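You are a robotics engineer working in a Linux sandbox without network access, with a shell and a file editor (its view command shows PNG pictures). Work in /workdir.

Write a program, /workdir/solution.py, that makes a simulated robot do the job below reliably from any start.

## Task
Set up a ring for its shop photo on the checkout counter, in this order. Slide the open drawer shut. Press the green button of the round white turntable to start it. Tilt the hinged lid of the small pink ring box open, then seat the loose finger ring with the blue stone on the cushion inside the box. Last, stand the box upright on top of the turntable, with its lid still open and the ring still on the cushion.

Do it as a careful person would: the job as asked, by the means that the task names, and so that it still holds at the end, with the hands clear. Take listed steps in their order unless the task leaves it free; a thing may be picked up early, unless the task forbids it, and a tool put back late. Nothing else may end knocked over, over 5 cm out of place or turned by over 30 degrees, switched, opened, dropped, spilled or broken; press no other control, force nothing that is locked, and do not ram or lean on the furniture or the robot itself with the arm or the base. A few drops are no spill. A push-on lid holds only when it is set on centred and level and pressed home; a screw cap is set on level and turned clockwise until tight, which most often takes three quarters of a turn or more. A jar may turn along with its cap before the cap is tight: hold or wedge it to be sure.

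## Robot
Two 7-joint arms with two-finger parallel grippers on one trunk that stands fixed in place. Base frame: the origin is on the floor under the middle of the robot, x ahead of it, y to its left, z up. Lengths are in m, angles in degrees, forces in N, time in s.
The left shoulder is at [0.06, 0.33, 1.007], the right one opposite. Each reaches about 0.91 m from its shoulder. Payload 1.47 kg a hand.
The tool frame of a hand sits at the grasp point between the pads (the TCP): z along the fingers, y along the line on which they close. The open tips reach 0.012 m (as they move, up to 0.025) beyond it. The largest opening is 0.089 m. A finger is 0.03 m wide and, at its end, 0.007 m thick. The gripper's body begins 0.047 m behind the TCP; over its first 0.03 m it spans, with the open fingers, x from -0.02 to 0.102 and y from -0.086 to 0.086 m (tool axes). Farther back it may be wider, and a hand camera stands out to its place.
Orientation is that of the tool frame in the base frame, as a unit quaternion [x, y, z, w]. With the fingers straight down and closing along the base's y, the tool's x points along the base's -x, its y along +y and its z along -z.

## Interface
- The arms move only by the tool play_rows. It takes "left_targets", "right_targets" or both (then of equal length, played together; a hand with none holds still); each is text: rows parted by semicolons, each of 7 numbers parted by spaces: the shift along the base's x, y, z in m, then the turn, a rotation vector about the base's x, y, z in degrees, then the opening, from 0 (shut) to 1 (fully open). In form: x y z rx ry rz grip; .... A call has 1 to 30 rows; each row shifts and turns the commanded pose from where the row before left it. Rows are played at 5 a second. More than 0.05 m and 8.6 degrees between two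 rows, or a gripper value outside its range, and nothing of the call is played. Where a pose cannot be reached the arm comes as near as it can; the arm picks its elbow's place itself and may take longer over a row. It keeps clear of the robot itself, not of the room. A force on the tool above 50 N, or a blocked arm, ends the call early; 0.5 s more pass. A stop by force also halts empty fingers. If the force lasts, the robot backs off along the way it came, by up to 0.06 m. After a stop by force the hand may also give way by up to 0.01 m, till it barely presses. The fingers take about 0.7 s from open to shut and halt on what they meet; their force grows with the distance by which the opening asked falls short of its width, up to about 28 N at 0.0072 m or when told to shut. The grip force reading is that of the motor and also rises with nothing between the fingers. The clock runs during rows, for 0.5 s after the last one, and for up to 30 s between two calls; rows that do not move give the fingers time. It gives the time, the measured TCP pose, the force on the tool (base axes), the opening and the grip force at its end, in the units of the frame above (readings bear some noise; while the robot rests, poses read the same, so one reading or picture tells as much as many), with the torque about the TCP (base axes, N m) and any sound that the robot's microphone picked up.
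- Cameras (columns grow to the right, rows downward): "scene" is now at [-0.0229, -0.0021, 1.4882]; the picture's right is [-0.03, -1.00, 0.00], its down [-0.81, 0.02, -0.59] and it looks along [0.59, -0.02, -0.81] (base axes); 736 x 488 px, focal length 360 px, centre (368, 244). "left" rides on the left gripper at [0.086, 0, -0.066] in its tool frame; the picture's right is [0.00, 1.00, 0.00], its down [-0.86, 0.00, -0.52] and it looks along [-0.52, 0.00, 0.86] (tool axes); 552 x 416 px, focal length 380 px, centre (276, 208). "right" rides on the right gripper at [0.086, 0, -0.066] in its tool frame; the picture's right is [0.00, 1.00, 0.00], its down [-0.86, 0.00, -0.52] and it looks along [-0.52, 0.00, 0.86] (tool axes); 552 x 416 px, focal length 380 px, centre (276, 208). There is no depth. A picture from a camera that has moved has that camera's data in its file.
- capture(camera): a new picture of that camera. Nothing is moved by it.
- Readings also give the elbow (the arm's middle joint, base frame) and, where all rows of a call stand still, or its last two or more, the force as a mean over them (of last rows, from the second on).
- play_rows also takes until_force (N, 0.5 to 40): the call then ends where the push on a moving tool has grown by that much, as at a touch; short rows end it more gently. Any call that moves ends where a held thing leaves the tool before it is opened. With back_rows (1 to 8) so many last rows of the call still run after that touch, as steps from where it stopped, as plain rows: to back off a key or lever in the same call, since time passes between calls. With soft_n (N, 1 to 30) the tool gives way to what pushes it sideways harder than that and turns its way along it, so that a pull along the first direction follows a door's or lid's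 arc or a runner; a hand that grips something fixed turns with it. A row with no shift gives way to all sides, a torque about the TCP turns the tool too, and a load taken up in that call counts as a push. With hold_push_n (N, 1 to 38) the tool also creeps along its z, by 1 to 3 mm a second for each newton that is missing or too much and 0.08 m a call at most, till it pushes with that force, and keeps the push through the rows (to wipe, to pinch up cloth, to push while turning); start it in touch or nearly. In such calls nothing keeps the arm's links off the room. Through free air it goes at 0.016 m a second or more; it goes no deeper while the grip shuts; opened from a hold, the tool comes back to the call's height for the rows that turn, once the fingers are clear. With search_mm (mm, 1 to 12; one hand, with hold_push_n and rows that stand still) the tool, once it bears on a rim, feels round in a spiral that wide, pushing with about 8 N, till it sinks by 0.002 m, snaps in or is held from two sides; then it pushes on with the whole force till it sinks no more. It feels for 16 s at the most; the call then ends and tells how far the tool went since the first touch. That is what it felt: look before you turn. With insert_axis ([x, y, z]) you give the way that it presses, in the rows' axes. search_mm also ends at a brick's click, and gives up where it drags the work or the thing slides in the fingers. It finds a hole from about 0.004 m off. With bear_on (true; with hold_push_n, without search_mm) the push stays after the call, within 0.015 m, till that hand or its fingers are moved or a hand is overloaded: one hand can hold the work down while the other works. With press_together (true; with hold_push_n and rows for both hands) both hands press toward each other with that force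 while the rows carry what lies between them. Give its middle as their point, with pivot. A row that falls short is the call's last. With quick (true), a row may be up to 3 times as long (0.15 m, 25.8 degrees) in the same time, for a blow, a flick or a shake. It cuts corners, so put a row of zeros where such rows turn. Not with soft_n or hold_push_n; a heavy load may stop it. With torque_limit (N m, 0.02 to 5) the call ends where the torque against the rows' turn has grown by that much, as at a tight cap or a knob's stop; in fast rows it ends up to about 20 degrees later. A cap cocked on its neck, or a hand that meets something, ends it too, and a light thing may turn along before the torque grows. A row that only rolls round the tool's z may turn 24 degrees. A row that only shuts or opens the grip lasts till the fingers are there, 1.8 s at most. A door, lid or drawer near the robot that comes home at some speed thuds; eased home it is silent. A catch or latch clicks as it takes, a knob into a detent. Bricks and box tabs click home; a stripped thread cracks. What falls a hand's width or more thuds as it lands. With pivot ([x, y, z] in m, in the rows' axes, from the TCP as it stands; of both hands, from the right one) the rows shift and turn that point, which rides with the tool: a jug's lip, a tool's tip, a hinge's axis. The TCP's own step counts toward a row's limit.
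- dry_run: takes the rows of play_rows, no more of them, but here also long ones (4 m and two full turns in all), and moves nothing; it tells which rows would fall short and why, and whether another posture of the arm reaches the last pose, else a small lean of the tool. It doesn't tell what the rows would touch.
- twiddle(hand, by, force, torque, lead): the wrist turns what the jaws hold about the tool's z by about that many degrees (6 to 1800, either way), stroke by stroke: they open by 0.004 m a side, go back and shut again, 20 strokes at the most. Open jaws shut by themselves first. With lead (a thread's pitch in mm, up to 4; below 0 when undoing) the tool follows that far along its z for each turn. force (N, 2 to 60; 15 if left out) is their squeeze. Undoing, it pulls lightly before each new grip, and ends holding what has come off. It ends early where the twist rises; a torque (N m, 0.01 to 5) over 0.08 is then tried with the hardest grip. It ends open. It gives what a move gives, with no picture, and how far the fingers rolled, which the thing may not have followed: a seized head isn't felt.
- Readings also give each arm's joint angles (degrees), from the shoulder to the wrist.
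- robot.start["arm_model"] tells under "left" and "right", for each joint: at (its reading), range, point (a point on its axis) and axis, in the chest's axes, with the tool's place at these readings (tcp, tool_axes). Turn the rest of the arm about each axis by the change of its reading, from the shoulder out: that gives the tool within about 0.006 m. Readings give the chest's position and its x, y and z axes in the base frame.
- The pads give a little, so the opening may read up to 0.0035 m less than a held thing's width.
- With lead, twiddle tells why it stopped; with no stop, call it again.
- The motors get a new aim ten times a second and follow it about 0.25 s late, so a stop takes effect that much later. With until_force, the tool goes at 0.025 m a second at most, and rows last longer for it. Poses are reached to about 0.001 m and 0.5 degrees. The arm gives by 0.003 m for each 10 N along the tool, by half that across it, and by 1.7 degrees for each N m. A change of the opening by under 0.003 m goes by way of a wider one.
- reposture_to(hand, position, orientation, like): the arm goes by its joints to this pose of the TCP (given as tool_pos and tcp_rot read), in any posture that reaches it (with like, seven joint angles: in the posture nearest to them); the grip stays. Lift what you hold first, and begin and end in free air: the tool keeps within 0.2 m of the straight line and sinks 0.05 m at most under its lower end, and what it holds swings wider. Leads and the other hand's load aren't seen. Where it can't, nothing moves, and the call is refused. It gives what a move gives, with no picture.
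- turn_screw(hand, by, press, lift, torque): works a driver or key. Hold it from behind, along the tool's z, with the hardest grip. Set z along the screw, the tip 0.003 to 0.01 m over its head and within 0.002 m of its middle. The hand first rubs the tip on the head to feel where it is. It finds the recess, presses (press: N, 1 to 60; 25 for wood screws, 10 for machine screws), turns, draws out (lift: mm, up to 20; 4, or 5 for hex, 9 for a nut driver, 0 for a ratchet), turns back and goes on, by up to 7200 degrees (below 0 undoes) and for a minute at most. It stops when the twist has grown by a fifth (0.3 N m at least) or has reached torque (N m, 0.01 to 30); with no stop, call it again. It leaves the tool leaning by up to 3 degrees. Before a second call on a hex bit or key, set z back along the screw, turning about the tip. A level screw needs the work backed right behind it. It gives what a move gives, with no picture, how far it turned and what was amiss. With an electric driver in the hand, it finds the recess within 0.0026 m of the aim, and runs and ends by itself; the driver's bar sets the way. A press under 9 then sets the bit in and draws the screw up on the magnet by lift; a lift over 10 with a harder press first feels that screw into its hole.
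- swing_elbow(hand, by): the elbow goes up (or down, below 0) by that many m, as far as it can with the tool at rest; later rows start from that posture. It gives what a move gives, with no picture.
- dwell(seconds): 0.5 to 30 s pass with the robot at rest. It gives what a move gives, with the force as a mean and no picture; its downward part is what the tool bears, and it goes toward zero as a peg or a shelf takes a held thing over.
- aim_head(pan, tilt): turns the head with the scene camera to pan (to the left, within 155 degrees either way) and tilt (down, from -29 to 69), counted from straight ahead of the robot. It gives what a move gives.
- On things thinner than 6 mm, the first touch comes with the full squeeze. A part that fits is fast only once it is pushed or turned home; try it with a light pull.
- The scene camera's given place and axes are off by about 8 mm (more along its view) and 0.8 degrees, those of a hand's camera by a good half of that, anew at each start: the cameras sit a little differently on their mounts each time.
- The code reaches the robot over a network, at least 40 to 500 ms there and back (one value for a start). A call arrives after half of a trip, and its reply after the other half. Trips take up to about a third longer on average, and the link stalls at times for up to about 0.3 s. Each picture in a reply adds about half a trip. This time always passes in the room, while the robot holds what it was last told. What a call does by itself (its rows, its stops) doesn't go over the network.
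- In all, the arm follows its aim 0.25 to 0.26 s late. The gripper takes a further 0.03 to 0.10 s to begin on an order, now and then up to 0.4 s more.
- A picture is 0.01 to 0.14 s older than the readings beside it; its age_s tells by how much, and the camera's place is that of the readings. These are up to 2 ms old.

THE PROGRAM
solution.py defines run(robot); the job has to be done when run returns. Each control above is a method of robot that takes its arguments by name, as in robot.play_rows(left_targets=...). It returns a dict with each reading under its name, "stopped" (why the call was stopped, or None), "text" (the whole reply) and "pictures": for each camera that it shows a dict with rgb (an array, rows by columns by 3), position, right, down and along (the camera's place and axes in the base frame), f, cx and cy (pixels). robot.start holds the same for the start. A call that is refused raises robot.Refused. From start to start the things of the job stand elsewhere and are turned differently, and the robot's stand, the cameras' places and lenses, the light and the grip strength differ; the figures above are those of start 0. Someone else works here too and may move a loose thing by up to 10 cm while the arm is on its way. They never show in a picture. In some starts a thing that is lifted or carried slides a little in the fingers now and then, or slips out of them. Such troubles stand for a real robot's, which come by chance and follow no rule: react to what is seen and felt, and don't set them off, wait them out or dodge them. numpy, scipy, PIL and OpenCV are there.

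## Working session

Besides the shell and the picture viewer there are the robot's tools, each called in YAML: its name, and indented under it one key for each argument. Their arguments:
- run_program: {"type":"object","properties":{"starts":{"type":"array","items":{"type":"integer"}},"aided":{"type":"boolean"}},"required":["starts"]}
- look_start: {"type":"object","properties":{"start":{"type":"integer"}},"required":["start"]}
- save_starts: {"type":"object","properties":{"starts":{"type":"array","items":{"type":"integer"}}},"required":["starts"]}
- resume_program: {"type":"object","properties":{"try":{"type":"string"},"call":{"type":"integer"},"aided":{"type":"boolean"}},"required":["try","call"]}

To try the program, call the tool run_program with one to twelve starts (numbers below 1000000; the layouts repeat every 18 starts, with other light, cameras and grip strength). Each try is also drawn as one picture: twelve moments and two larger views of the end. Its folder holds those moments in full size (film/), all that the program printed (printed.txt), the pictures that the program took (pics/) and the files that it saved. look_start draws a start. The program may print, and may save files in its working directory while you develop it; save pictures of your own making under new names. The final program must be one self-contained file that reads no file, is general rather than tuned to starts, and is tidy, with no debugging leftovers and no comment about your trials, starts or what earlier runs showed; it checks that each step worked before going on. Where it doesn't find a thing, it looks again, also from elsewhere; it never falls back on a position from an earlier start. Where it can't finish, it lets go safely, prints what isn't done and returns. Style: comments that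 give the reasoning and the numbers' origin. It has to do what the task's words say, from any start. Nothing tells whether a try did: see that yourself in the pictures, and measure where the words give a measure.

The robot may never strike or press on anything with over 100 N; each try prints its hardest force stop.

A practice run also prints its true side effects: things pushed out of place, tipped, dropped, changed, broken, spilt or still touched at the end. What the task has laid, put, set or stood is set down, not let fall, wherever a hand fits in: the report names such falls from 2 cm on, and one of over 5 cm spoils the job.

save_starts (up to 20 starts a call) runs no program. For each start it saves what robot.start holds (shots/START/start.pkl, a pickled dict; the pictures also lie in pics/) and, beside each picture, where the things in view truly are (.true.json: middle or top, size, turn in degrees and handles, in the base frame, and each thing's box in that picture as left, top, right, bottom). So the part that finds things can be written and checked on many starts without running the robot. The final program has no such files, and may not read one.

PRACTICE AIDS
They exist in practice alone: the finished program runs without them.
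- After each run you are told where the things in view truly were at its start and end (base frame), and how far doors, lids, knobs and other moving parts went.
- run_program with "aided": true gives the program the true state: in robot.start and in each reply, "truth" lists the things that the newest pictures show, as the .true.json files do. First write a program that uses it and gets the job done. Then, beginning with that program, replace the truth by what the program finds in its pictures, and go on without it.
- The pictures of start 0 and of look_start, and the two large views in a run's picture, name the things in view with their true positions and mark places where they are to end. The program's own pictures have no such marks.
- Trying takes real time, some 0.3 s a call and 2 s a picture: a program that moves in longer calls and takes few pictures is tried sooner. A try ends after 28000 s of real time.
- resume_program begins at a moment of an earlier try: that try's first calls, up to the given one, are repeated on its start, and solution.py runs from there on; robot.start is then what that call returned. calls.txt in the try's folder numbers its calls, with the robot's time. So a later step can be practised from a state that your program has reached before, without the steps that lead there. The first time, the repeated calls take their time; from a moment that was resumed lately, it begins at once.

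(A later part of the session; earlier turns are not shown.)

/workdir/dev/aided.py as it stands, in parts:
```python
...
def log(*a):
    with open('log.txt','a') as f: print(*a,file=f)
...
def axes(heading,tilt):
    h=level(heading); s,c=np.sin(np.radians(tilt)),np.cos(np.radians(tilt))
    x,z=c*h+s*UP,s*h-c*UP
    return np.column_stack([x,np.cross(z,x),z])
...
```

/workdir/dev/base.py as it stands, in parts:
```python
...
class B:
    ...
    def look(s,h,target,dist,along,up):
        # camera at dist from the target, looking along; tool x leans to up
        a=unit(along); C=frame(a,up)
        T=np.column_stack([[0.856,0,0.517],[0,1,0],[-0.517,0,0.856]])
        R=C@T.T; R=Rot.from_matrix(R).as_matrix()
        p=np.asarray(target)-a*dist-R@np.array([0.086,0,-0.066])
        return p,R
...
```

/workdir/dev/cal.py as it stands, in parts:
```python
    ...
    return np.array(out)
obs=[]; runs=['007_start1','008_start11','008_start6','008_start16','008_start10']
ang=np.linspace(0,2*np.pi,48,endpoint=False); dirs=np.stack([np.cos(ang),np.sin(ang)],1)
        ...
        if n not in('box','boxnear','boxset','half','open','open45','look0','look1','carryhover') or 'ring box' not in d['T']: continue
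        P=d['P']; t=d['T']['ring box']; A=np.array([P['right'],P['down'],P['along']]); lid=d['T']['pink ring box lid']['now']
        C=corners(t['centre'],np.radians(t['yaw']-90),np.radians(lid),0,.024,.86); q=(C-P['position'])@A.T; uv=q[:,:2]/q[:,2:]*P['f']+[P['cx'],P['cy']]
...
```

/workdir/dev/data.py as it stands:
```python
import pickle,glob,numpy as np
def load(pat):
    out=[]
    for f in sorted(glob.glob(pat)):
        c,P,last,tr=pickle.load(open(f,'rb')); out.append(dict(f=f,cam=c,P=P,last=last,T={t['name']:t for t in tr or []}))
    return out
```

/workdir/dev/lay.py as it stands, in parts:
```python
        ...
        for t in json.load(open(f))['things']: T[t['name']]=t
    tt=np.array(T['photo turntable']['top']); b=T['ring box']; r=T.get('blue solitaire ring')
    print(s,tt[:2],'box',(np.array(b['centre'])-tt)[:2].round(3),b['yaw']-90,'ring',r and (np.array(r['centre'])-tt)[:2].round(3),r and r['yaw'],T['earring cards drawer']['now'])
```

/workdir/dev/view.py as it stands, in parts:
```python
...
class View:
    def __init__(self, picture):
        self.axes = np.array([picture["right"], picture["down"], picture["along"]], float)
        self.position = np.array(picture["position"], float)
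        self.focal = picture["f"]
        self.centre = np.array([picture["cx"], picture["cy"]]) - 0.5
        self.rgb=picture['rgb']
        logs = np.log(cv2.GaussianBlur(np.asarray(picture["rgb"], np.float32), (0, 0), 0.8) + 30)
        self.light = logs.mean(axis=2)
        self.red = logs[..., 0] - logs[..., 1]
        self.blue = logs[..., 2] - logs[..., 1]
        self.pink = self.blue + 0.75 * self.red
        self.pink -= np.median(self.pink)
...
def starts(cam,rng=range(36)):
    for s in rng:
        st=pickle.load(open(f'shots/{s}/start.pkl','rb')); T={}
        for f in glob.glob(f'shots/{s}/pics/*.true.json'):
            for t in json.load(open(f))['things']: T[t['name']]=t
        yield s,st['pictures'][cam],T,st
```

View /workdir/pics/m.png

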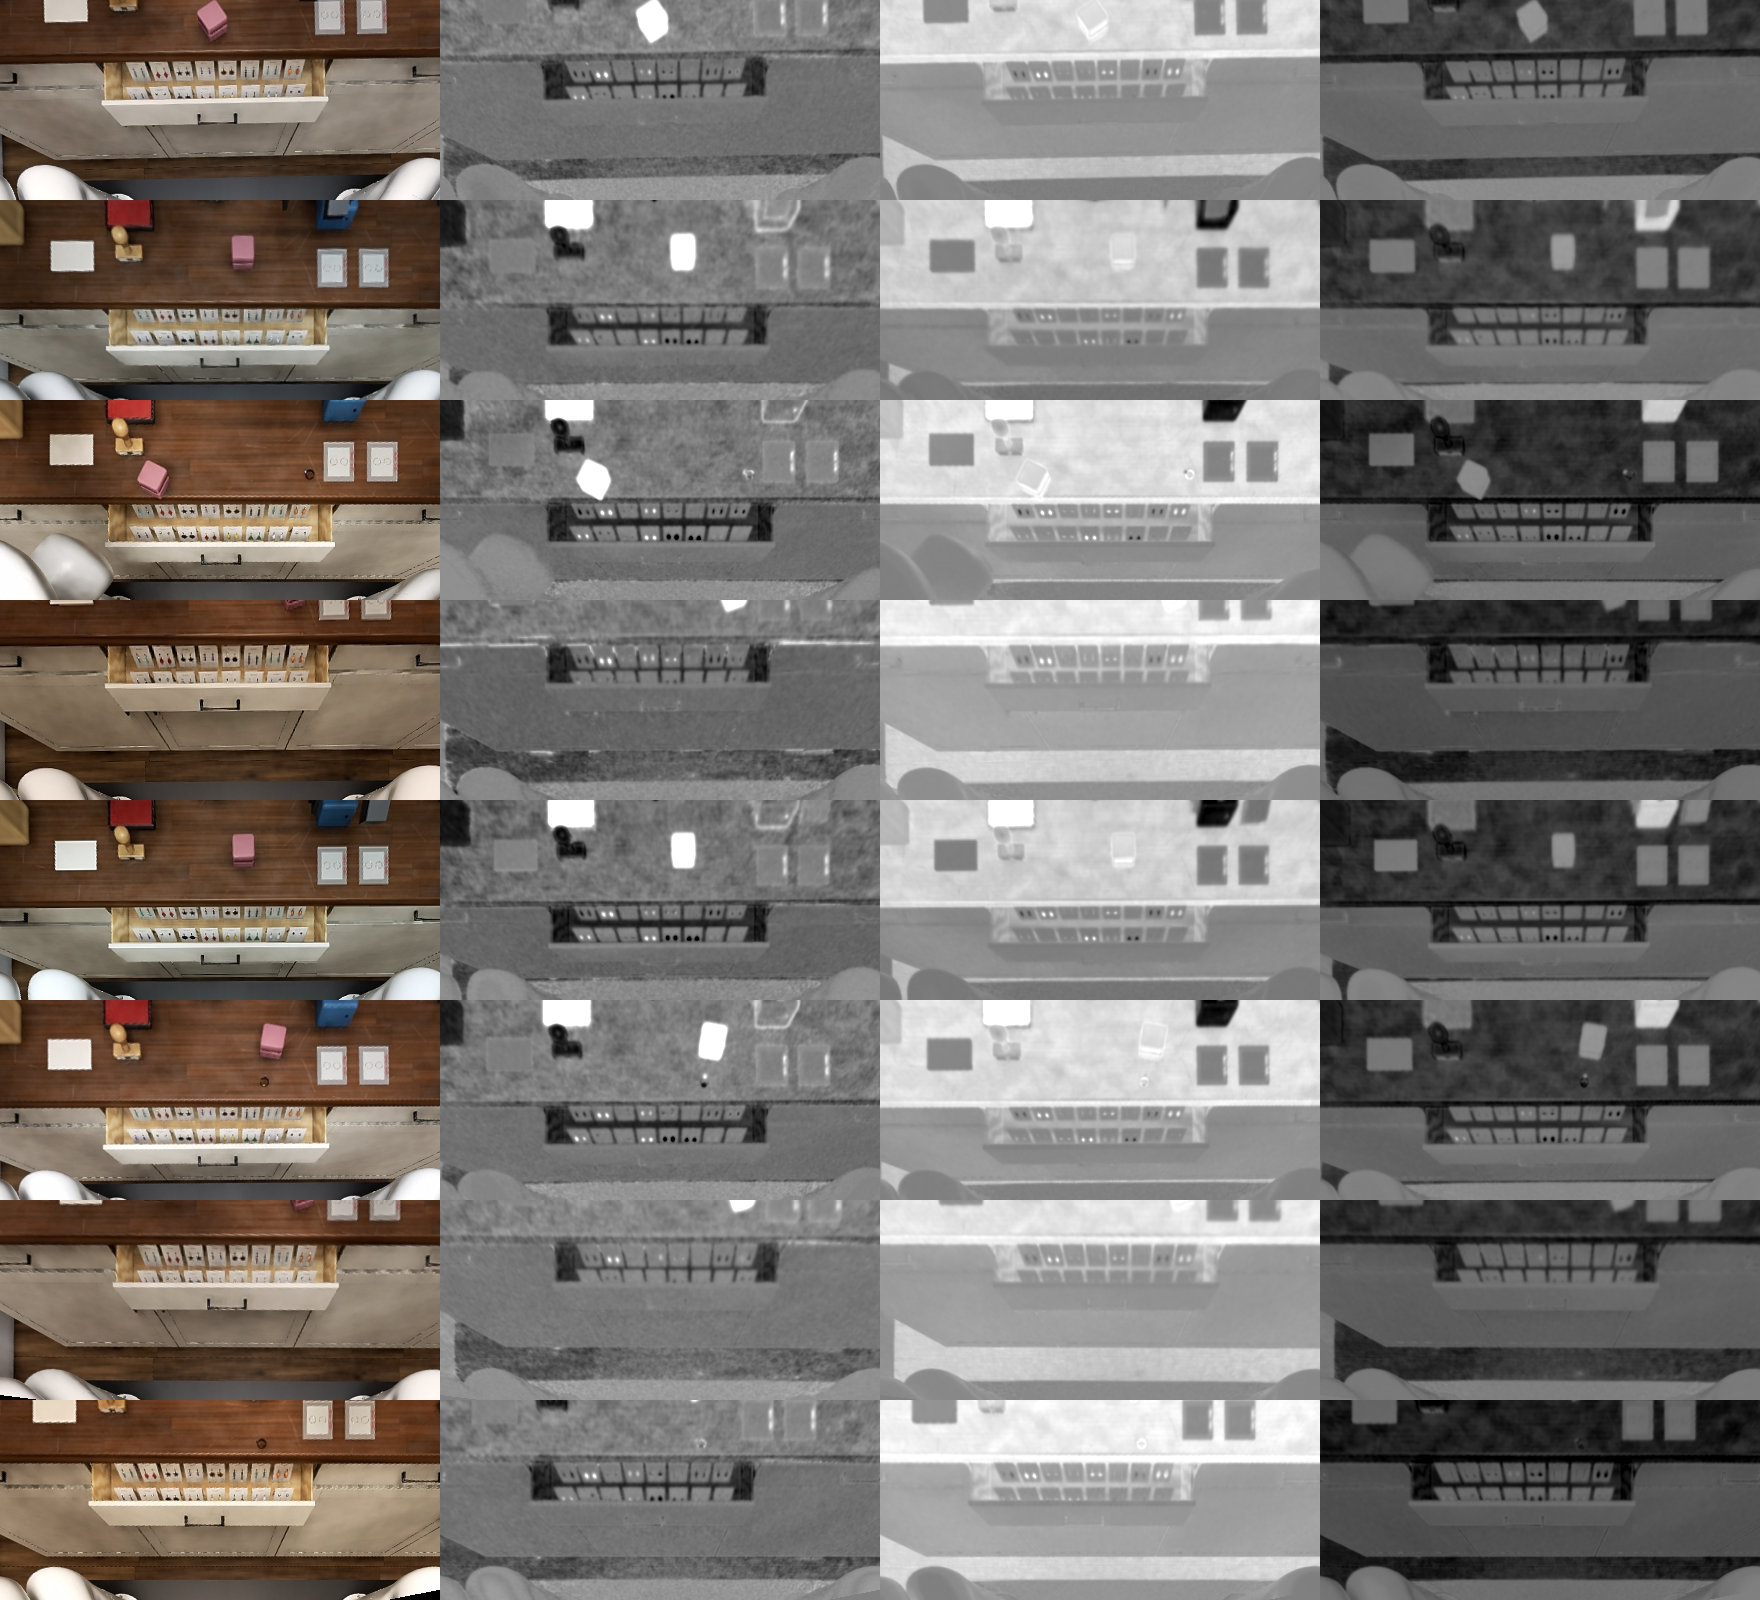

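```bash
cd /workdir && cat > dev/see.py <<'E'
import cv2
import numpy as np
from scipy.ndimage import map_coordinates
from scipy.optimize import least_squares, minimize
from scipy.spatial.transform import Rotation

UP = np.array([0.0, 0.0, 1.0])
COUNTER = 0.86
SLAB = 0.03
DRAWER_RIM = 0.82
PLATE_TOP = 0.91
PLATE_RADIUS = 0.098
BUTTON_HEIGHT = 0.88
FULL = 0.0888

def wrap(angle):
    return (angle + 180) % 360 - 180

def level(heading):
    heading = np.radians(heading)
    return np.stack([np.cos(heading), np.sin(heading), np.zeros_like(heading)], axis=-1)

def at(point, z):
    return np.array([point[0], point[1], z])

def apart(a, b):
    return np.hypot(a[0] - b[0], a[1] - b[1])

def grid(xs, ys, z):
    x, y = np.meshgrid(xs, ys, indexing="ij")
    return np.stack([x, y, np.full_like(x, z)], axis=-1)

def patch(centre, half, step):
    offsets = np.arange(-half, half + step / 2, step)
    return grid(centre[0] + offsets, centre[1] + offsets, centre[2])

def radii(half, step):
    return np.linalg.norm(patch(np.zeros(3), half, step), axis=-1)

def mean_over(image, kernel):
    return cv2.filter2D(image.astype(np.float32), -1, (kernel / kernel.sum()).astype(np.float32))

class View:
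    def __init__(self, picture):
        self.axes = np.array([picture["right"], picture["down"], picture["along"]], float)
        self.position = np.array(picture["position"], float)
        self.focal = picture["f"]
        self.centre = np.array([picture["cx"], picture["cy"]]) - 0.5
        self.rgb=picture['rgb']
        logs = np.log(cv2.GaussianBlur(np.asarray(picture["rgb"], np.float32), (0, 0), 0.8) + 30)
        self.light = logs.mean(axis=2)
        self.red = logs[..., 0] - logs[..., 1]
        self.blue = logs[..., 2] - logs[..., 1]
        self.pink = self.blue + 0.75 * self.red
        self.pink -= np.median(self.pink)
        self.green = -np.maximum(self.red, self.blue)
    def correct(self, mount):
        self.position = self.position + mount[:3] @ self.axes
        self.axes = Rotation.from_rotvec([0, 0, -mount[3]]).as_matrix() @ self.axes
    def project(self, points):
        local = (np.asarray(points) - self.position) @ self.axes.T
        return local[..., :2] / np.maximum(local[..., 2:], 1e-3) * self.focal + self.centre
    def cast(self, pixel, z):
        ray = np.append((np.asarray(pixel) - self.centre) / self.focal, 1) @ self.axes
        return self.position + ray * (z - self.position[2]) / ray[2]
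    def sample(self, image, points, outside=0.0):
        pixels = self.project(points)
        return map_coordinates(np.asarray(image, np.float32), [pixels[..., 1], pixels[..., 0]], order=1, cval=outside)

def find_counter_edge(view):
    xs = np.arange(0.2, 0.8, 0.002)
    strip = grid(xs, np.arange(-0.45, 0.5, 0.01), COUNTER - SLAB)
    woody = view.sample(3 * view.red - view.light, strip, np.nan)
    step = np.median(np.nan_to_num(woody[10:] - woody[:-10]), axis=1)
    step = np.convolve(step, np.ones(9) / 9, "same")
    return xs[5 + step.argmax()] if step.max() > 0.4 else None

def find_open_drawer(view, edge):
    xs, ys = edge - np.arange(0.025, 0.36, 0.003), np.arange(-0.6, 0.6, 0.003)
    blue = view.sample(view.blue, grid(xs, ys, DRAWER_RIM), np.nan)
    cabinet = np.nanpercentile(blue[:5], 70)
    pine = cv2.morphologyEx((blue < cabinet - 0.12).astype(np.uint8), cv2.MORPH_OPEN, np.ones((3, 3)))
    across = np.nonzero(pine[:5].any(axis=0))[0]
    if len(across) < 12:
        return None
    depth = np.argmin(pine[:, across[0]:across[-1]].sum(axis=1) >= 4)
    return np.array([xs[depth] - 0.018, (ys[across[0]] + ys[across[-1]]) / 2]), ys[across[-1]]-ys[across[0]]

def find_turntable_roughly(view, edge):
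    step = 0.005
    plan = grid(np.arange(edge, edge + 0.7, step), np.arange(-0.7, 0.7, step), PLATE_TOP)
    white = view.sample(view.light - 2 * np.abs(view.red), plan, np.median(view.light))
    r = radii(0.15, step)
    inside = cv2.erode(cv2.blur(white, (5, 5)), (r < 0.075).astype(np.uint8))
    fit = inside - mean_over(white, (r > 0.115) & (r < 0.15))
    green = view.sample(view.green - cv2.medianBlur(view.green, 5)*0, plan)
    green = cv2.dilate(green, ((r > 0.09) & (r < 0.14)).astype(np.uint8))
    fit2 = mean_over(white, r < 0.1) - mean_over(white, (r > 0.1) & (r < 0.15))
    best = np.unravel_index((fit+fit2).argmax(), fit.shape)
    far=np.linalg.norm(plan-plan[best],axis=-1)>.15
    return plan[best], fit[best], fit2[best], green[best], (fit+fit2)[far].max()
E
cat > dev/t4.py <<'E'
import sys; sys.path.insert(0,'dev')
from view import starts; from data import load
from see import *
D=[(s,P,T) for s,P,T,_ in starts('scene')]+[(d['f'][5:],d['P'],d['T']) for d in load('runs/00[78]*/v*survey.pkl')+load('runs/00[78]*/v*shut.pkl')+load('runs/00[78]*/v*end.pkl')]
for s,P,T in D:
    v=View(P); tt=np.array(T['photo turntable']['top']); e=find_counter_edge(v); d=find_open_drawer(v,e); h=T['earring cards drawer']['handles'][0]
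    t=find_turntable_roughly(v,e)
    print(s,'edge',round(e-tt[0],3),'drawer',d and ((d[0]-[h[0]+.024,h[1]]).round(3),round(d[1],2)),'tt',(t[0]-tt)[:2].round(3),np.round(t[1:],2))
E
python3 dev/t4.py
```

```text
0 edge -0.33 drawer (array([0.   , 0.018]), np.float64(0.55)) tt [-0.005  0.025] [1.56 1.36 0.4  1.57]
1 edge -0.332 drawer (array([-0.002,  0.007]), np.float64(0.57)) tt [-0.332  0.595] [1.15 1.21 0.   1.61]
2 edge -0.35 drawer (array([-0.014,  0.009]), np.float64(0.54)) tt [-0.035 -0.005] [1.17 1.26 0.33 1.65]
3 edge -0.336 drawer (array([ 0.   , -0.011]), np.float64(0.55)) tt [-0.031 -0.025] [1.11 1.09 0.39 1.02]
4 edge -0.322 drawer (array([ 0.011, -0.012]), np.float64(0.55)) tt [ 0.018 -0.005] [1.61 1.35 0.39 1.74]
5 edge -0.364 drawer (array([-0.028,  0.006]), np.float64(0.53)) tt [-0.059  0.   ] [1.51 1.35 0.35 1.46]
6 edge -0.336 drawer (array([0.   , 0.012]), np.float64(0.54)) tt [-0.031 -0.005] [0.8  1.11 0.48 1.07]
7 edge -0.328 drawer (array([0.005, 0.003]), np.float64(0.54)) tt [-0.013 -0.01 ] [0.05 1.24 0.37 1.2 ]
8 edge -0.338 drawer (array([-0.005,  0.006]), np.float64(0.56)) tt [-0.008  0.005] [1.57 1.39 0.47 1.61]
9 edge -0.338 drawer (array([-0.005, -0.003]), np.float64(0.56)) tt [ 0.357 -0.44 ] [0.69 0.62 0.11 1.17]
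10 edge -0.318 drawer (array([0.012, 0.01 ]), np.float64(0.56)) tt [ 0.002 -0.005] [1.13 1.11 0.43 1.48]
11 edge -0.342 drawer (array([-0.009,  0.009]), np.float64(0.55)) tt [-0.027  0.005] [1.61 1.39 0.38 0.96]
12 edge -0.342 drawer (array([-0.012,  0.001]), np.float64(0.56)) tt [-0.012 -0.02 ] [0.5  0.97 0.45 1.09]
13 edge -0.36 drawer (array([-0.024,  0.006]), np.float64(0.54)) tt [-0.045  0.02 ] [1.17 1.24 0.43 1.65]
14 edge -0.336 drawer (array([-0.006,  0.004]), np.float64(0.55)) tt [0.004 0.   ] [1.6  1.35 0.47 1.61]
15 edge -0.326 drawer (array([ 0.007, -0.005]), np.float64(0.56)) tt [ 0.004 -0.005] [1.48 1.28 0.39 1.19]
16 edge -0.33 drawer (array([0.006, 0.004]), np.float64(0.55)) tt [0.    0.005] [1.43 1.24 0.36 1.63]
17 edge -0.344 drawer (array([-0.014,  0.009]), np.float64(0.55)) tt [-0.014  0.01 ] [1.41 1.22 0.43 1.09]
18 edge -0.334 drawer (array([-0.001,  0.009]), np.float64(0.56)) tt [-0.004  0.01 ] [1.62 1.39 0.33 1.34]
19 edge -0.344 drawer (array([-0.011, -0.017]), np.float64(0.55)) tt [-0.344  0.46 ] [ 1.    0.91 -0.    1.7 ]
20 edge -0.344 drawer (array([-0.008,  0.006]), np.float64(0.53)) tt [-0.029  0.005] [1.64 1.45 0.41 1.28]
21 edge -0.34 drawer (array([-0.007,  0.009]), np.float64(0.55)) tt [-0.015  0.005] [1.64 1.42 0.39 1.19]
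22 edge -0.346 drawer (array([-0.013,  0.004]), np.float64(0.55)) tt [-0.031  0.01 ] [1.36 1.23 0.38 1.69]
23 edge -0.33 drawer (array([ 0.003, -0.011]), np.float64(0.56)) tt [0.01 0.  ] [1.52 1.28 0.37 1.64]
24 edge -0.344 drawer (array([-0.011,  0.009]), np.float64(0.54)) tt [-0.024 -0.01 ] [0.62 1.15 0.5  1.07]
25 edge -0.346 drawer (array([-0.01 ,  0.012]), np.float64(0.54)) tt [-0.026  0.01 ] [1.63 1.47 0.42 1.25]Traceback (most recent call last):
  File "/workdir/dev/t4.py", line 6, in <module>
    v=View(P); tt=np.array(T['photo turntable']['top']); e=find_counter_edge(v); d=find_open_drawer(v,e); h=T['earring cards drawer']['handles'][0]
                           ~~~~~~~~~~~~~~~~~~~~^^^^^^^
KeyError: 'top'
```

```bash
cd /workdir && cat > dev/t5.py <<'E'
import sys; sys.path.insert(0,'dev')
from data import load
from see import *
rows=[]
for r in ['007_start1','008_start11','008_start6','008_start16','008_start10']:
    row=[]
    for n in ('boxheld','peek'):
      for d in load(f'runs/{r}/v*_{n}.pkl'):
        v=View(d['P']); g=lambda x:np.repeat(np.clip(x,0,255)[...,None],3,2)
        print(r,n,d['T']['pink ring box lid']['now'],d['T']['ring box']['tilt'])
        row+=[x[90:390,130:420] for x in (255*(v.rgb/255.)**.6,g(60+v.pink*600),g(v.red*300))]
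    if len(row)==6: rows.append(np.hstack(row))
cv2.imwrite('pics/m.png',np.vstack(rows)[...,::-1].astype('u1'))
E
python3 dev/t5.py
```

```text
007_start1 boxheld 0.0 0
007_start1 peek 12.2 0
007_start1 peek 56.6 0
008_start11 boxheld 0.3 0
008_start11 peek 10.8 1
008_start6 boxheld 0.0 0
008_start6 peek 11.1 0
008_start16 boxheld 0.0 1
008_start16 peek 11.4 0
008_start10 boxheld 0.0 0
008_start10 peek 11.3 0
```

View /workdir/pics/m.png

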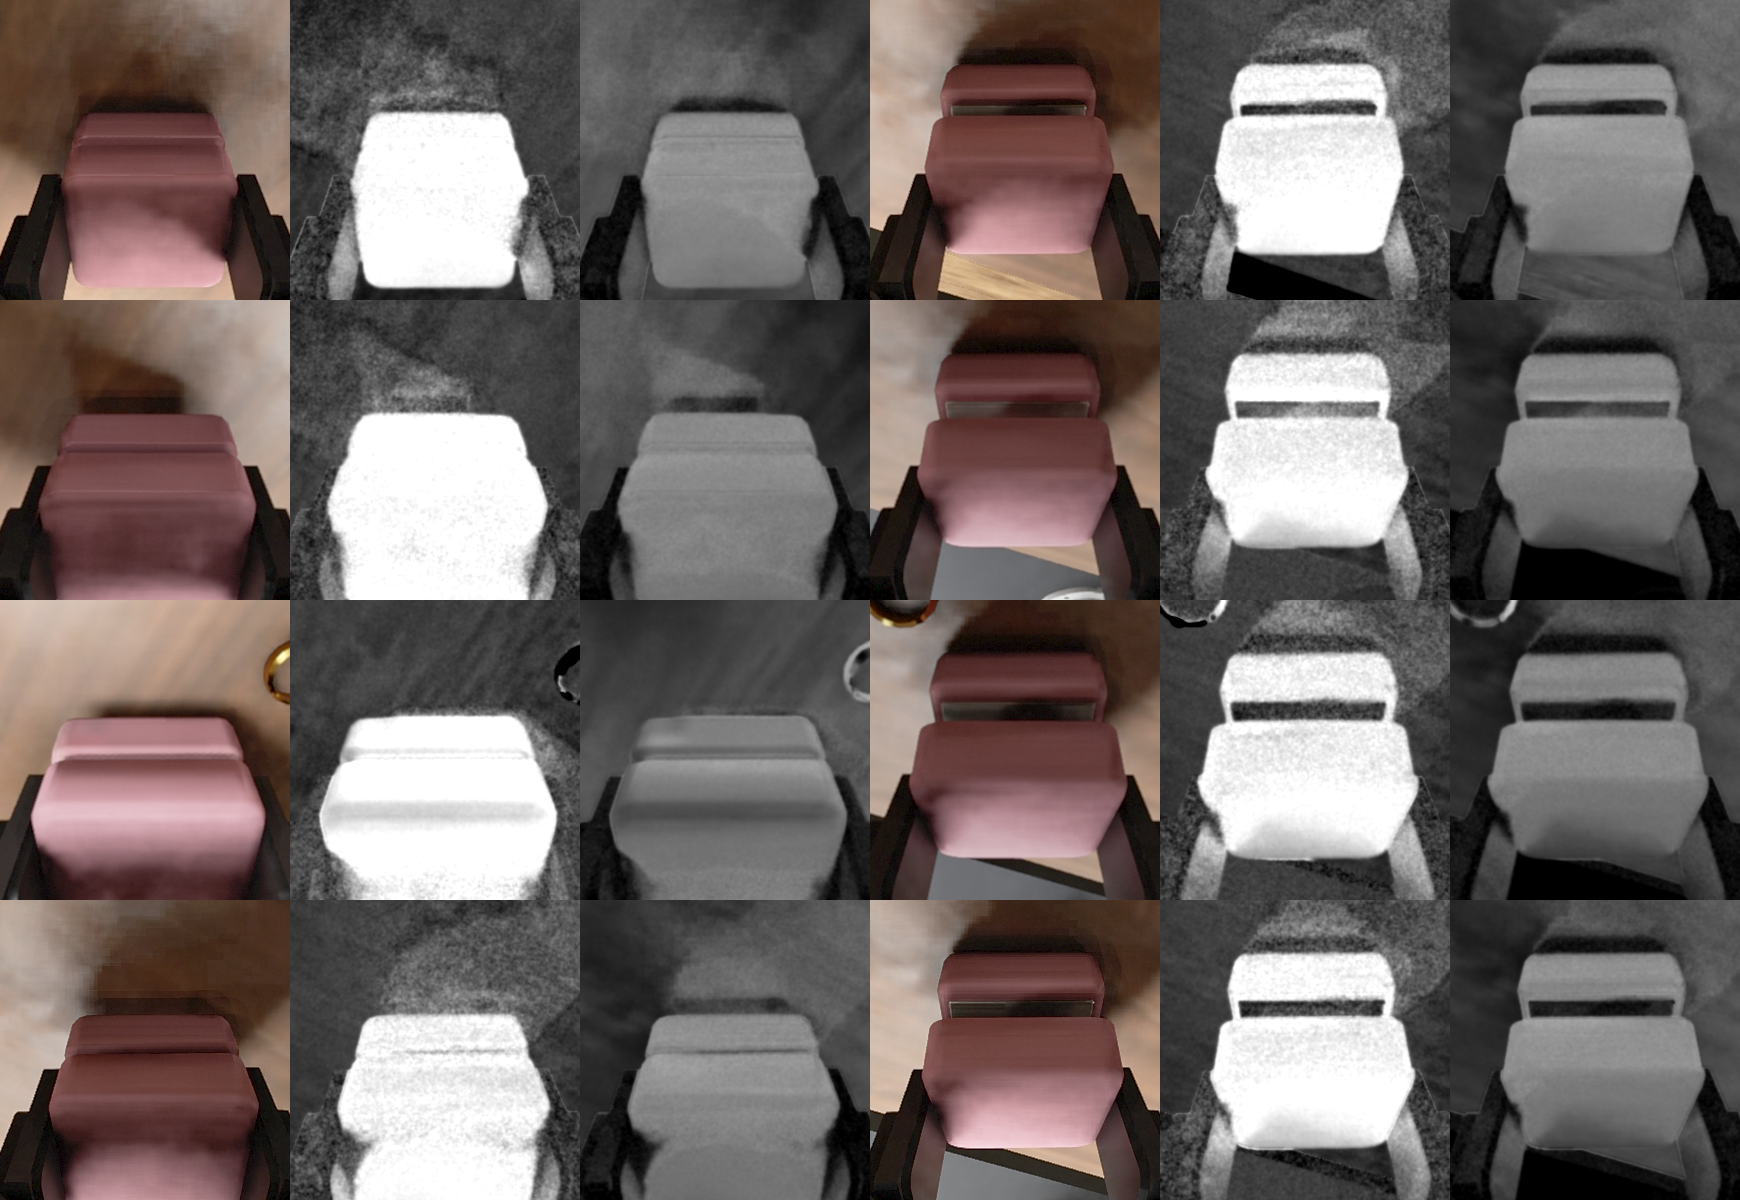

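```bash
cd /workdir && cat >> dev/see.py <<'E'

def finger_outline(width):
    """Points on the edges of the open fingers that the hand camera sees, and points just outside of them (tool frame)."""
    edges = [((0.016, 0.0053, 0.0100), (0.016, 0.0025, 0.0100), 8, (0, 0, 1)),
             ((0.016, 0.0063, 0.0080), (0.016, 0.0063, -0.004), 14, (0, 1, 0)),
             ((0.011, -0.0004, 0.0113), (-0.010, -0.0004, 0.0113), 14, (0, -1, 0)),
             ((-0.0135, -0.0004, 0.0073), (-0.0135, -0.0004, -0.0027), 8, (0, -1, 0))]
    points = np.concatenate([np.linspace(a, b, n) for a, b, n, _ in edges]) + [0, width / 2, 0]
    outward = np.concatenate([np.tile(out, (n, 1)) for _, _, n, out in edges])
    return np.concatenate([points, points * [1, -1, 1]]), np.concatenate([outward, outward * [1, -1, 1]])

def find_mount(view, tcp, rotation, width):
    points, outward = finger_outline(width)
    local = (points @ rotation.T + tcp - view.position) @ view.axes.T
    outward = outward @ rotation.T @ view.axes.T
    def contrast(mounts, image, reach):
        mounts = np.atleast_2d(mounts)[:, None]
        sides = []
        for side in (reach, -reach):
            x, y, z = np.moveaxis(local + side * outward - mounts[..., :3], -1, 0)
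            u, v = x + mounts[..., 3] * y, y - mounts[..., 3] * x
            sides.append(map_coordinates(image, [v / z * view.focal + view.centre[1], u / z * view.focal + view.centre[0]], order=1))
        return np.clip(sides[0] - sides[1], -0.5, 0.5).mean(axis=1)
    steps = np.arange(-0.015, 0.0151, 0.001)
    mounts = np.stack(np.meshgrid(steps[3:-3], steps[3:-3], steps[::2] * 1.4, [0.0]), -1).reshape(-1, 4)
    start = mounts[contrast(mounts, cv2.GaussianBlur(view.light, (0, 0), 2), 0.001).argmax()]
    image = cv2.GaussianBlur(view.light, (0, 0), 0.9)
    fit = minimize(lambda m: -contrast(m, image, 0.0004)[0], start, method="Nelder-Mead",
                   options=dict(initial_simplex=np.vstack([start, start + np.diag([0.001, 0.001, 0.002, 0.01])]), xatol=2e-5))
    return fit.x, -fit.fun

def find_turntable(view, near):
    step, r = 0.001, radii(0.11, 0.001)
    plan = patch(at(near, PLATE_TOP), 0.19, step)
    white = view.sample(view.light - 2 * np.abs(view.red), plan, np.nan)
    white = np.nan_to_num(white, nan=np.nanmedian(white))
    rim = mean_over(white, (r > PLATE_RADIUS - 0.005) & (r < PLATE_RADIUS)) - mean_over(white, (r > PLATE_RADIUS) & (r < PLATE_RADIUS + 0.005))
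    best = np.unravel_index(rim.argmax(), rim.shape)
    return plan[best], rim[best]

def blobs(mask, least):
    count, labels, stats, _ = cv2.connectedComponentsWithStats(mask.astype(np.uint8))
    return [np.argwhere(labels == k)[:, ::-1] for k in range(1, count) if stats[k, cv2.CC_STAT_AREA] >= least]

def find_button(view, turntable):
    found = []
    for pixels in blobs(view.green > 0.15, 3):
        point = view.cast(pixels.mean(axis=0), BUTTON_HEIGHT)
        if abs(apart(point, turntable) - PLATE_RADIUS) < 0.035:
            found.append((len(pixels), point))
    return max(found, key=lambda f: f[0])[1] if found else None

def find_tick(view, turntable):
    angles = np.arange(360.0)
    circle = turntable + level(angles) * np.linspace(0.080, 0.090, 6)[:, None, None]
    light = view.sample(view.light, circle).mean(axis=0)
    dark = (np.roll(light, 7) + np.roll(light, -7)) / 2 - light
    return angles[dark.argmax()], dark.max(), np.sort(dark)[-15]
E
cat > dev/t6.py <<'E'
import sys,time,pickle; sys.path.insert(0,'dev')
from data import load; from view import starts
from see import *
E=pickle.load(open('dev/cams.pkl','rb'))
for r in E:
    print(r,'true',(E[r][:3]*1000).round(1),np.degrees(E[r][3:]).round(2))
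    for d in load(f'runs/{r}/v*look[02].pkl')+load(f'runs/{r}/v*_button.pkl')+load(f'runs/{r}/v*_tt1.pkl'):
        v=View(d['P']); l=d['last']; t=time.time()
        m,s=find_mount(v,np.array(l['right_tool_pos']),Rotation.from_quat(l['right_tcp_rot']).as_matrix(),l['right_width']); v.correct(m)
        o=''; T=d['T']
        if 'tt1' in d['f']: tt=np.array(T['photo turntable']['top']); p,q=find_turntable(v,tt+[.03,.02,0]); o=((p-tt).round(4),round(q,2),np.round(find_tick(v,p),2))
        if 'button' in d['f']: tt=np.array(T['photo turntable']['top']); o=(find_button(v,tt)-T['photo turntable button']['handles'][0]).round(4)
        print('  ',d['f'][-12:],(m[:3]*1000).round(1),round(np.degrees(m[3]),2),round(s,2),round(time.time()-t,1),o)
o=[]
for s,P,T,st in starts('right'):
    m,q=find_mount(View(P),np.array(st['right_tool_pos']),Rotation.from_quat(st['right_tcp_rot']).as_matrix(),st['right_width']); o.append([*(m[:3]*1000),np.degrees(m[3]),q])
print(np.array(o).std(0).round(2),np.abs(o).max(0).round(2),np.mean(o,0).round(2),np.array(o)[:,4].round(2))
E
python3 dev/t6.py
```

```text
007_start1 true [-5.2  4.1  9.7] [-0.31 -0.04  0.02]
   04_look0.pkl [-5.2  4.7  9.4] 0.21 0.42 0.6 
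   06_look2.pkl [-4.6  4.6  9.9] 0.31 0.49 0.3 Traceback (most recent call last):
  File "/workdir/dev/t6.py", line 12, in <module>
    if 'button' in d['f']: tt=np.array(T['photo turntable']['top']); o=(find_button(v,tt)-T['photo turntable button']['handles'][0]).round(4)
                                       ~~~~~~~~~~~~~~~~~~~~^^^^^^^
KeyError: 'top'
```

```bash
cd /workdir && sed -i "s/tt=np.array(T\['photo turntable'\]\['top'\])/tt=TT/g; s/^for r in E:/for r in E:\n    TT=np.array(load(f'runs\/{r}\/v01*.pkl')[0]['T']['photo turntable']['top'])/" dev/t6.py && python3 dev/t6.py
```

```text
007_start1 true [-5.2  4.1  9.7] [-0.31 -0.04  0.02]
   04_look0.pkl [-5.2  4.7  9.4] 0.21 0.42 0.7 
   06_look2.pkl [-4.6  4.6  9.9] 0.31 0.49 0.3 
   7_button.pkl [-5.   3.7  9.2] 0.39 0.5 0.2 [0.0028 0.0001 0.    ]
   /v08_tt1.pkl [-5.4  4.4  9.8] 0.12 0.48 0.3 (array([-0.001,  0.001,  0.   ]), np.float32(1.01), array([1.25e+02, 6.40e-01, 1.00e-02]))
008_start11 true [-2.9 -2.4 -4.4] [-0.32  0.16 -0.03]
   03_look0.pkl [-2.6 -1.6 -4.3] 0.39 0.48 0.3 
   05_look2.pkl [-2.4 -1.5 -4.6] 0.27 0.5 0.2 
   6_button.pkl [-2.1 -0.4 -4.2] 0.15 0.5 0.2 [0.0024 0.     0.    ]
   /v07_tt1.pkl [-2.4 -1.8 -4.1] -0.03 0.48 0.3 (array([0.001, 0.001, 0.   ]), np.float32(1.09), array([1.69e+02, 2.60e-01, 1.00e-02]))
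008_start6 true [0.5 2.4 0.6] [-0.13 -0.11 -0.12]
   03_look0.pkl [0.5 2.5 0.2] 0.12 0.43 0.2 
   05_look2.pkl [0.9 2.3 0.5] 0.28 0.5 0.5 
   6_button.pkl [1.2 2.  0.7] 0.11 0.47 0.3 [ 0.0024 -0.0008  0.    ]
   /v07_tt1.pkl [0.8 2.3 0.8] 0.19 0.49 0.4 (array([0.003, 0.   , 0.   ]), np.float32(1.07), array([1.43e+02, 3.40e-01, 1.00e-02]))
008_start16 true [-1.   2.2  8.5] [ 0.15  0.05 -0.3 ]
   03_look0.pkl [-0.4  2.1  8.3] 0.03 0.45 0.3 
   05_look2.pkl [-0.1  1.9  8.5] 0.03 0.5 0.2 
   6_button.pkl [0.8 1.9 8.5] 0.04 0.5 0.3 [ 0.0018 -0.0003  0.    ]
   /v07_tt1.pkl [-0.3  2.2  9.3] -0.14 0.5 0.3 (array([-0.001,  0.   ,  0.   ]), np.float32(1.02), array([1.59e+02, 2.90e-01, 2.00e-02]))
008_start10 true [-1.9  2.   0.9] [-0.03  0.3   0.21]
   03_look0.pkl [-1.   2.3  0.6] 0.55 0.45 0.4 
   05_look2.pkl [-1.   2.3  1.3] 0.38 0.5 0.2 
   6_button.pkl [-0.3  2.3  0.8] 0.41 0.5 0.3 [0.0018 0.0004 0.    ]
   /v07_tt1.pkl [-0.9  2.1  1.7] 0.35 0.5 0.4 (array([-0.001,  0.001,  0.   ]), np.float32(0.98), array([1.3e+02, 6.6e-01, 2.0e-02]))
[2.91 3.02 4.51 0.26 0.03] [ 7.42  5.56 11.29  0.61  0.49] [-1.01  0.86  2.28 -0.02  0.44] [0.37 0.42 0.47 0.43 0.46 0.47 0.42 0.43 0.43 0.45 0.42 0.49 0.49 0.4
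 0.45 0.48 0.45 0.47 0.46 0.39 0.45 0.43 0.41 0.44 0.45 0.4  0.41 0.37
 0.43 0.48 0.48 0.38 0.44 0.46 0.47 0.44]
```

```bash
cd /workdir && cat > dev/sets.py <<'E'
import sys,time,pickle,os; sys.path.insert(0,'dev')
from data import load; from view import starts
import see
from see import *
def hand_views():
    if os.path.exists('dev/mounts.pkl'): M=pickle.load(open('dev/mounts.pkl','rb'))
    else: M={}
    out=[]
    for r in ['007_start1','008_start11','008_start6','008_start16','008_start10']:
        D=[d for d in load(f'runs/{r}/v*.pkl')]; T={}
        if r not in M:
            d=[d for d in D if 'tt1' in d['f']][0]; l=d['last']
            M[r]=find_mount(View(d['P']),np.array(l['right_tool_pos']),Rotation.from_quat(l['right_tcp_rot']).as_matrix(),l['right_width'])[0]
        for d in D:
            T={**T,**d['T']}
            if d['cam']=='right': v=View(d['P']); v.correct(M[r]); out.append((r[9:]+d['f'].split('/')[-1][3:-4],v,T))
    for cam in('right','left'):
        for s,P,T,st in starts(cam):
            if (s,cam) not in M: M[s,cam]=find_mount(View(P),np.array(st[cam+'_tool_pos']),Rotation.from_quat(st[cam+'_tcp_rot']).as_matrix(),st[cam+'_width'])[0]
            v=View(P); v.correct(M[s,cam]); out.append((f'{s}{cam[0]}_start',v,T))
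    pickle.dump(M,open('dev/mounts.pkl','wb')); return out
E
cat > dev/t7.py <<'E'
from sets import *
tiles=[]
for n,v,T in hand_views():
    r=T.get('blue solitaire ring')
    if not r or r['centre'][2]>.87: continue
    u=v.project(r['centre'])
    if not(20<u[0]<530 and 20<u[1]<395) or (u[1]>270 and abs(u[0]-276)>120): continue
    G=patch(np.array(r['centre'])+[0,0,.001],.025,.0006)[::-1,::-1]
    im=np.stack([v.sample(v.rgb[...,k],G) for k in range(3)],-1); g=lambda x:np.repeat(np.clip(x,0,255)[...,None],3,2)
    b=v.sample(v.blue,G); l=v.sample(v.light,G); p=v.sample(v.pink,G)
    t=np.hstack([im,g(128+p*500),g(128+(b-np.median(b))*400)]).astype('u1').copy(); cv2.putText(t,n,(2,10),0,.35,(0,255,0)); tiles.append(t)
print(len(tiles))
while len(tiles)%7: tiles.append(tiles[0]*0)
cv2.imwrite('pics/m.png',np.vstack([np.hstack(tiles[i:i+7]) for i in range(0,len(tiles),7)])[...,::-1])
E
python3 dev/t7.py
```

```text
94
```

View /workdir/pics/m.png

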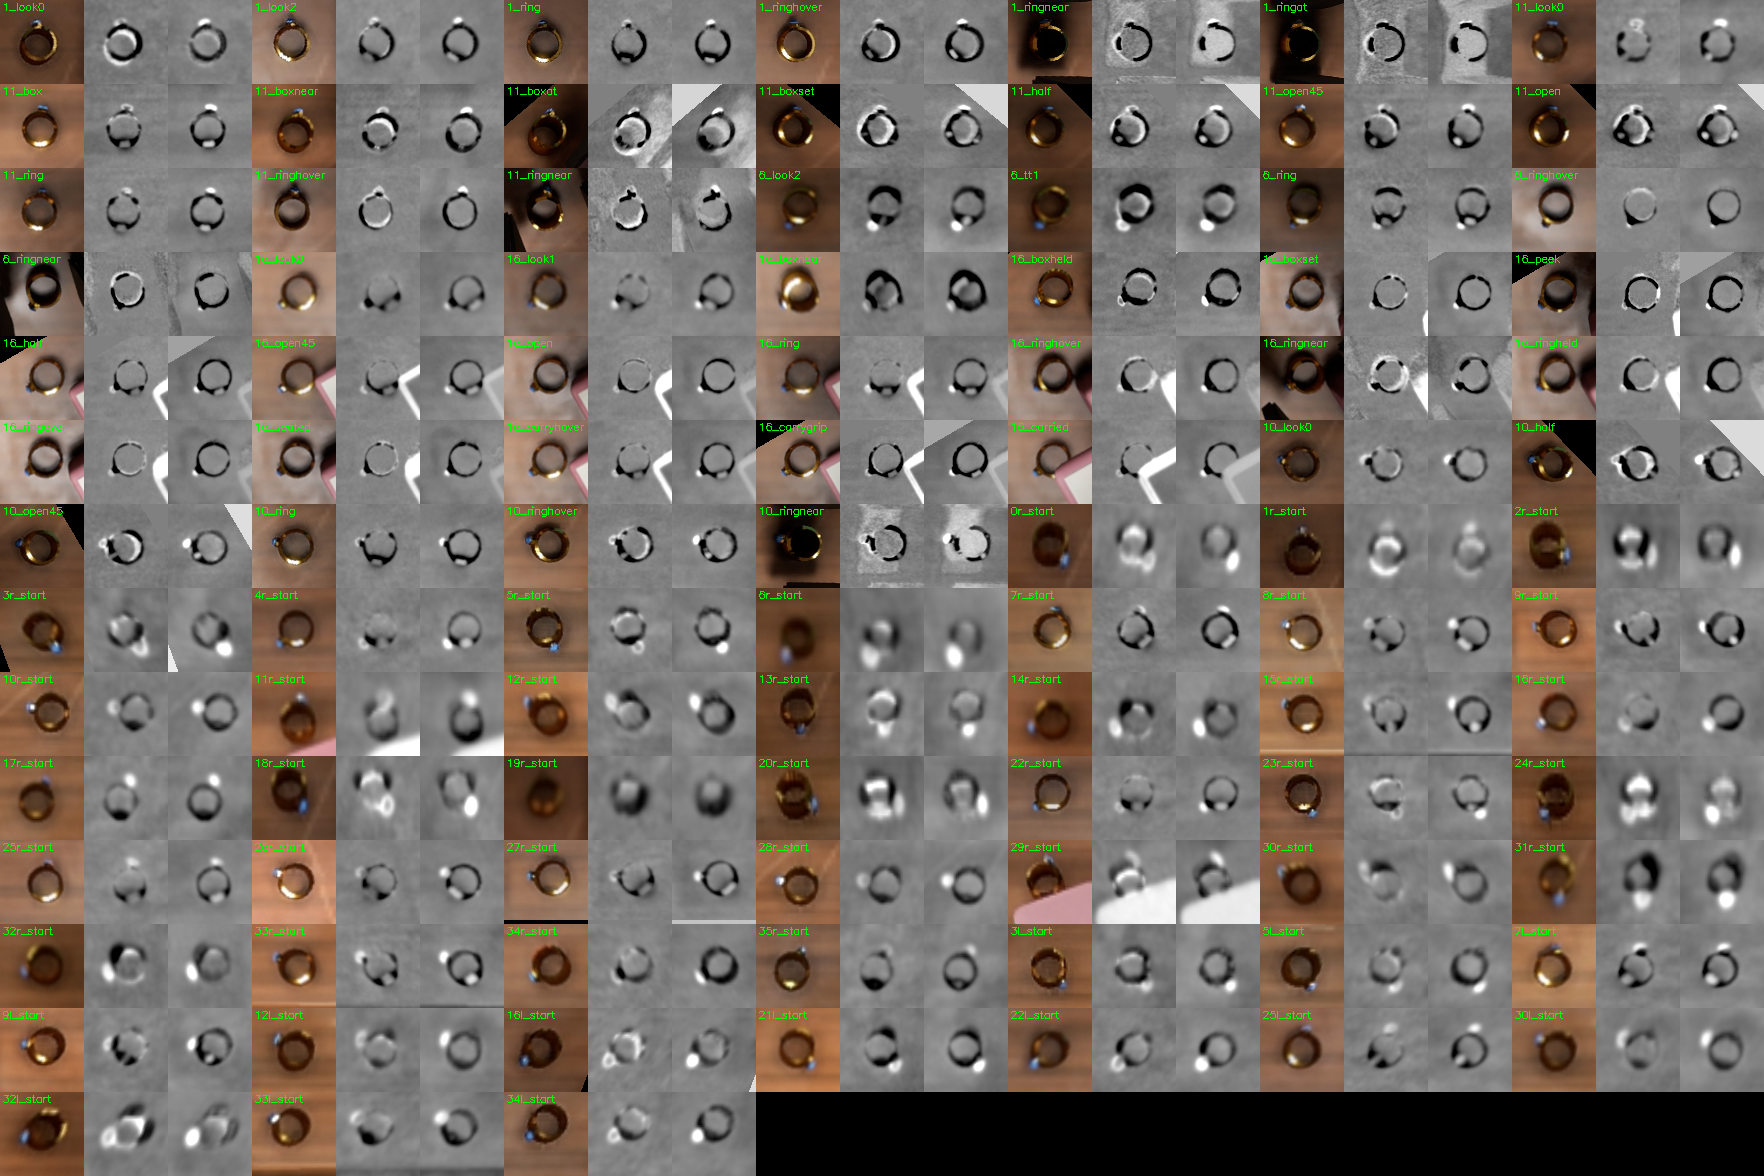

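```bash
cd /workdir && cat >> dev/see.py <<'E'

RING_RADIUS = 0.010
def find_ring(view, near, half, edge=0.0):
    step = 0.001 if half > 0.06 else 0.0005
    plan = patch(near, half + 0.02, step)
    light, blue = (view.sample(image, plan, np.nan) for image in (view.light, view.blue))
    seen = np.isfinite(light) & (plan[..., 0] > edge)
    disc = (radii(0.005, step) <= 0.0051).astype(np.uint8)
    dark = cv2.morphologyEx(np.nan_to_num(light + blue), cv2.MORPH_BLACKHAT, disc)
    gold = cv2.morphologyEx(np.nan_to_num(blue), cv2.MORPH_BLACKHAT, disc)
    band = np.minimum(dark + 2 * gold, 0.8)
    offsets = patch(np.zeros(3), 0.021, step)
    r = np.linalg.norm(offsets, axis=-1)
    sector = np.floor(np.arctan2(offsets[..., 1], offsets[..., 0]) / np.pi * 4) % 8
    annulus = np.exp(-((r - RING_RADIUS) / 0.0015) ** 2)
    sectors = np.sort([mean_over(band, annulus * (sector == k)) for k in range(8)], axis=0)
    score = sectors[1:6].mean(axis=0) - mean_over(band, (r > 0.016) & (r < 0.021)) - 0.5 * mean_over(band, r < 0.005)
    golden = mean_over(gold, annulus)
    score *= (mean_over(seen, r < 0.013) > 0.99) & (golden > 0.02)
    return plan, score, golden
E
cat > dev/t8.py <<'E'
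from sets import *
pos=[];neg=[]
for n,v,T in hand_views():
    r=T.get('blue solitaire ring'); 
    if v.position[2]<1.01 or not r: continue
    edge=T['earring cards drawer']['handles'][0][0]+T['earring cards drawer']['now']+.005
    c=v.cast([276,208],.864); plan,s,g=find_ring(v,c,.24,edge)
    d=np.linalg.norm((plan-r['centre'])[...,:2],axis=-1); u=v.project(r['centre'])
    if r['centre'][2]<.87 and (20<u[0]<530 and 20<u[1]<395) and not(u[1]>270 and abs(u[0]-276)>120) and d.min()<.002:
        b=np.unravel_index((s*(d<.012)).argmax(),s.shape); pos.append((round(float(s[b]),2),round(float(g[b]),2),round(float(d[b]*1000),1),n))
    if r['centre'][2]<.87:
        b=np.unravel_index((s*(d>.02)).argmax(),s.shape); neg.append((round(float(s[b]),2),round(float(g[b]),2),n,v.project(plan[b]).round().tolist()))
print(len(pos),sorted(pos)[:30]); print(sorted(pos,key=lambda p:-p[2])[:10]); print(np.median([p[2] for p in pos])); print(sorted(neg)[::-1][:15])
E
time python3 dev/t8.py
```

```text
80 [(0.07, 0.04, 2.0, '24r_start'), (0.16, 0.05, 5.4, '6r_start'), (0.2, 0.04, 4.9, '1r_start'), (0.23, 0.09, 1.5, '19r_start'), (0.25, 0.06, 3.8, '13r_start'), (0.3, 0.08, 1.6, '32r_start'), (0.3, 0.09, 2.7, '29r_start'), (0.31, 0.11, 3.3, '31r_start'), (0.33, 0.07, 0.8, '0r_start'), (0.33, 0.09, 4.3, '14r_start'), (0.4, 0.18, 3.3, '6_tt1'), (0.42, 0.15, 3.1, '16_ring'), (0.43, 0.07, 5.4, '18r_start'), (0.43, 0.1, 1.6, '4r_start'), (0.43, 0.12, 1.1, '26r_start'), (0.43, 0.12, 2.0, '8r_start'), (0.43, 0.12, 7.0, '11r_start'), (0.43, 0.13, 3.4, '16_carried'), (0.43, 0.16, 2.9, '6_look2'), (0.43, 0.17, 3.2, '11_half'), (0.45, 0.17, 3.5, '11_open'), (0.46, 0.1, 3.2, '25r_start'), (0.46, 0.11, 3.2, '22r_start'), (0.47, 0.13, 2.9, '11_look0'), (0.47, 0.13, 3.9, '6_ring'), (0.47, 0.16, 3.4, '11_boxset'),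 (0.48, 0.07, 3.3, '16l_start'), (0.48, 0.14, 0.9, '3l_start'), (0.48, 0.14, 2.2, '7l_start'), (0.48, 0.15, 1.7, '11_box')]
[(0.43, 0.12, 7.0, '11r_start'), (0.59, 0.13, 6.2, '34l_start'), (0.55, 0.14, 5.7, '10r_start'), (0.16, 0.05, 5.4, '6r_start'), (0.43, 0.07, 5.4, '18r_start'), (0.55, 0.12, 5.1, '33l_start'), (0.2, 0.04, 4.9, '1r_start'), (0.5, 0.13, 4.8, '27r_start'), (0.53, 0.14, 4.5, '35r_start'), (0.5, 0.13, 4.4, '17r_start')]
3.0
[(0.22, 0.04, '10_look1', [167.0, 140.0]), (0.21, 0.04, '16_look1', [162.0, 133.0]), (0.21, 0.04, '11_look1', [161.0, 152.0]), (0.21, 0.03, '6_look1', [175.0, 128.0]), (0.2, 0.03, '1_look1', [182.0, 122.0]), (0.19, 0.02, '8l_start', [32.0, 342.0]), (0.17, 0.04, '16_boxnear', [424.0, 123.0]), (0.15, 0.05, '1_ringhover', [103.0, 405.0]), (0.14, 0.03, '21r_start', [435.0, 298.0]), (0.13, 0.03, '16_open', [242.0, 123.0]), (0.13, 0.02, '33r_start', [38.0, 353.0]), (0.12, 0.04, '16_half', [247.0, 57.0]), (0.12, 0.04, '14l_start', [131.0, 299.0]), (0.12, 0.03, '27l_start', [210.0, 194.0]), (0.12, 0.02, '6_ring', [156.0, 245.0])]
real	2m53.514s
user	2m44.673s
sys	0m8.958s
```

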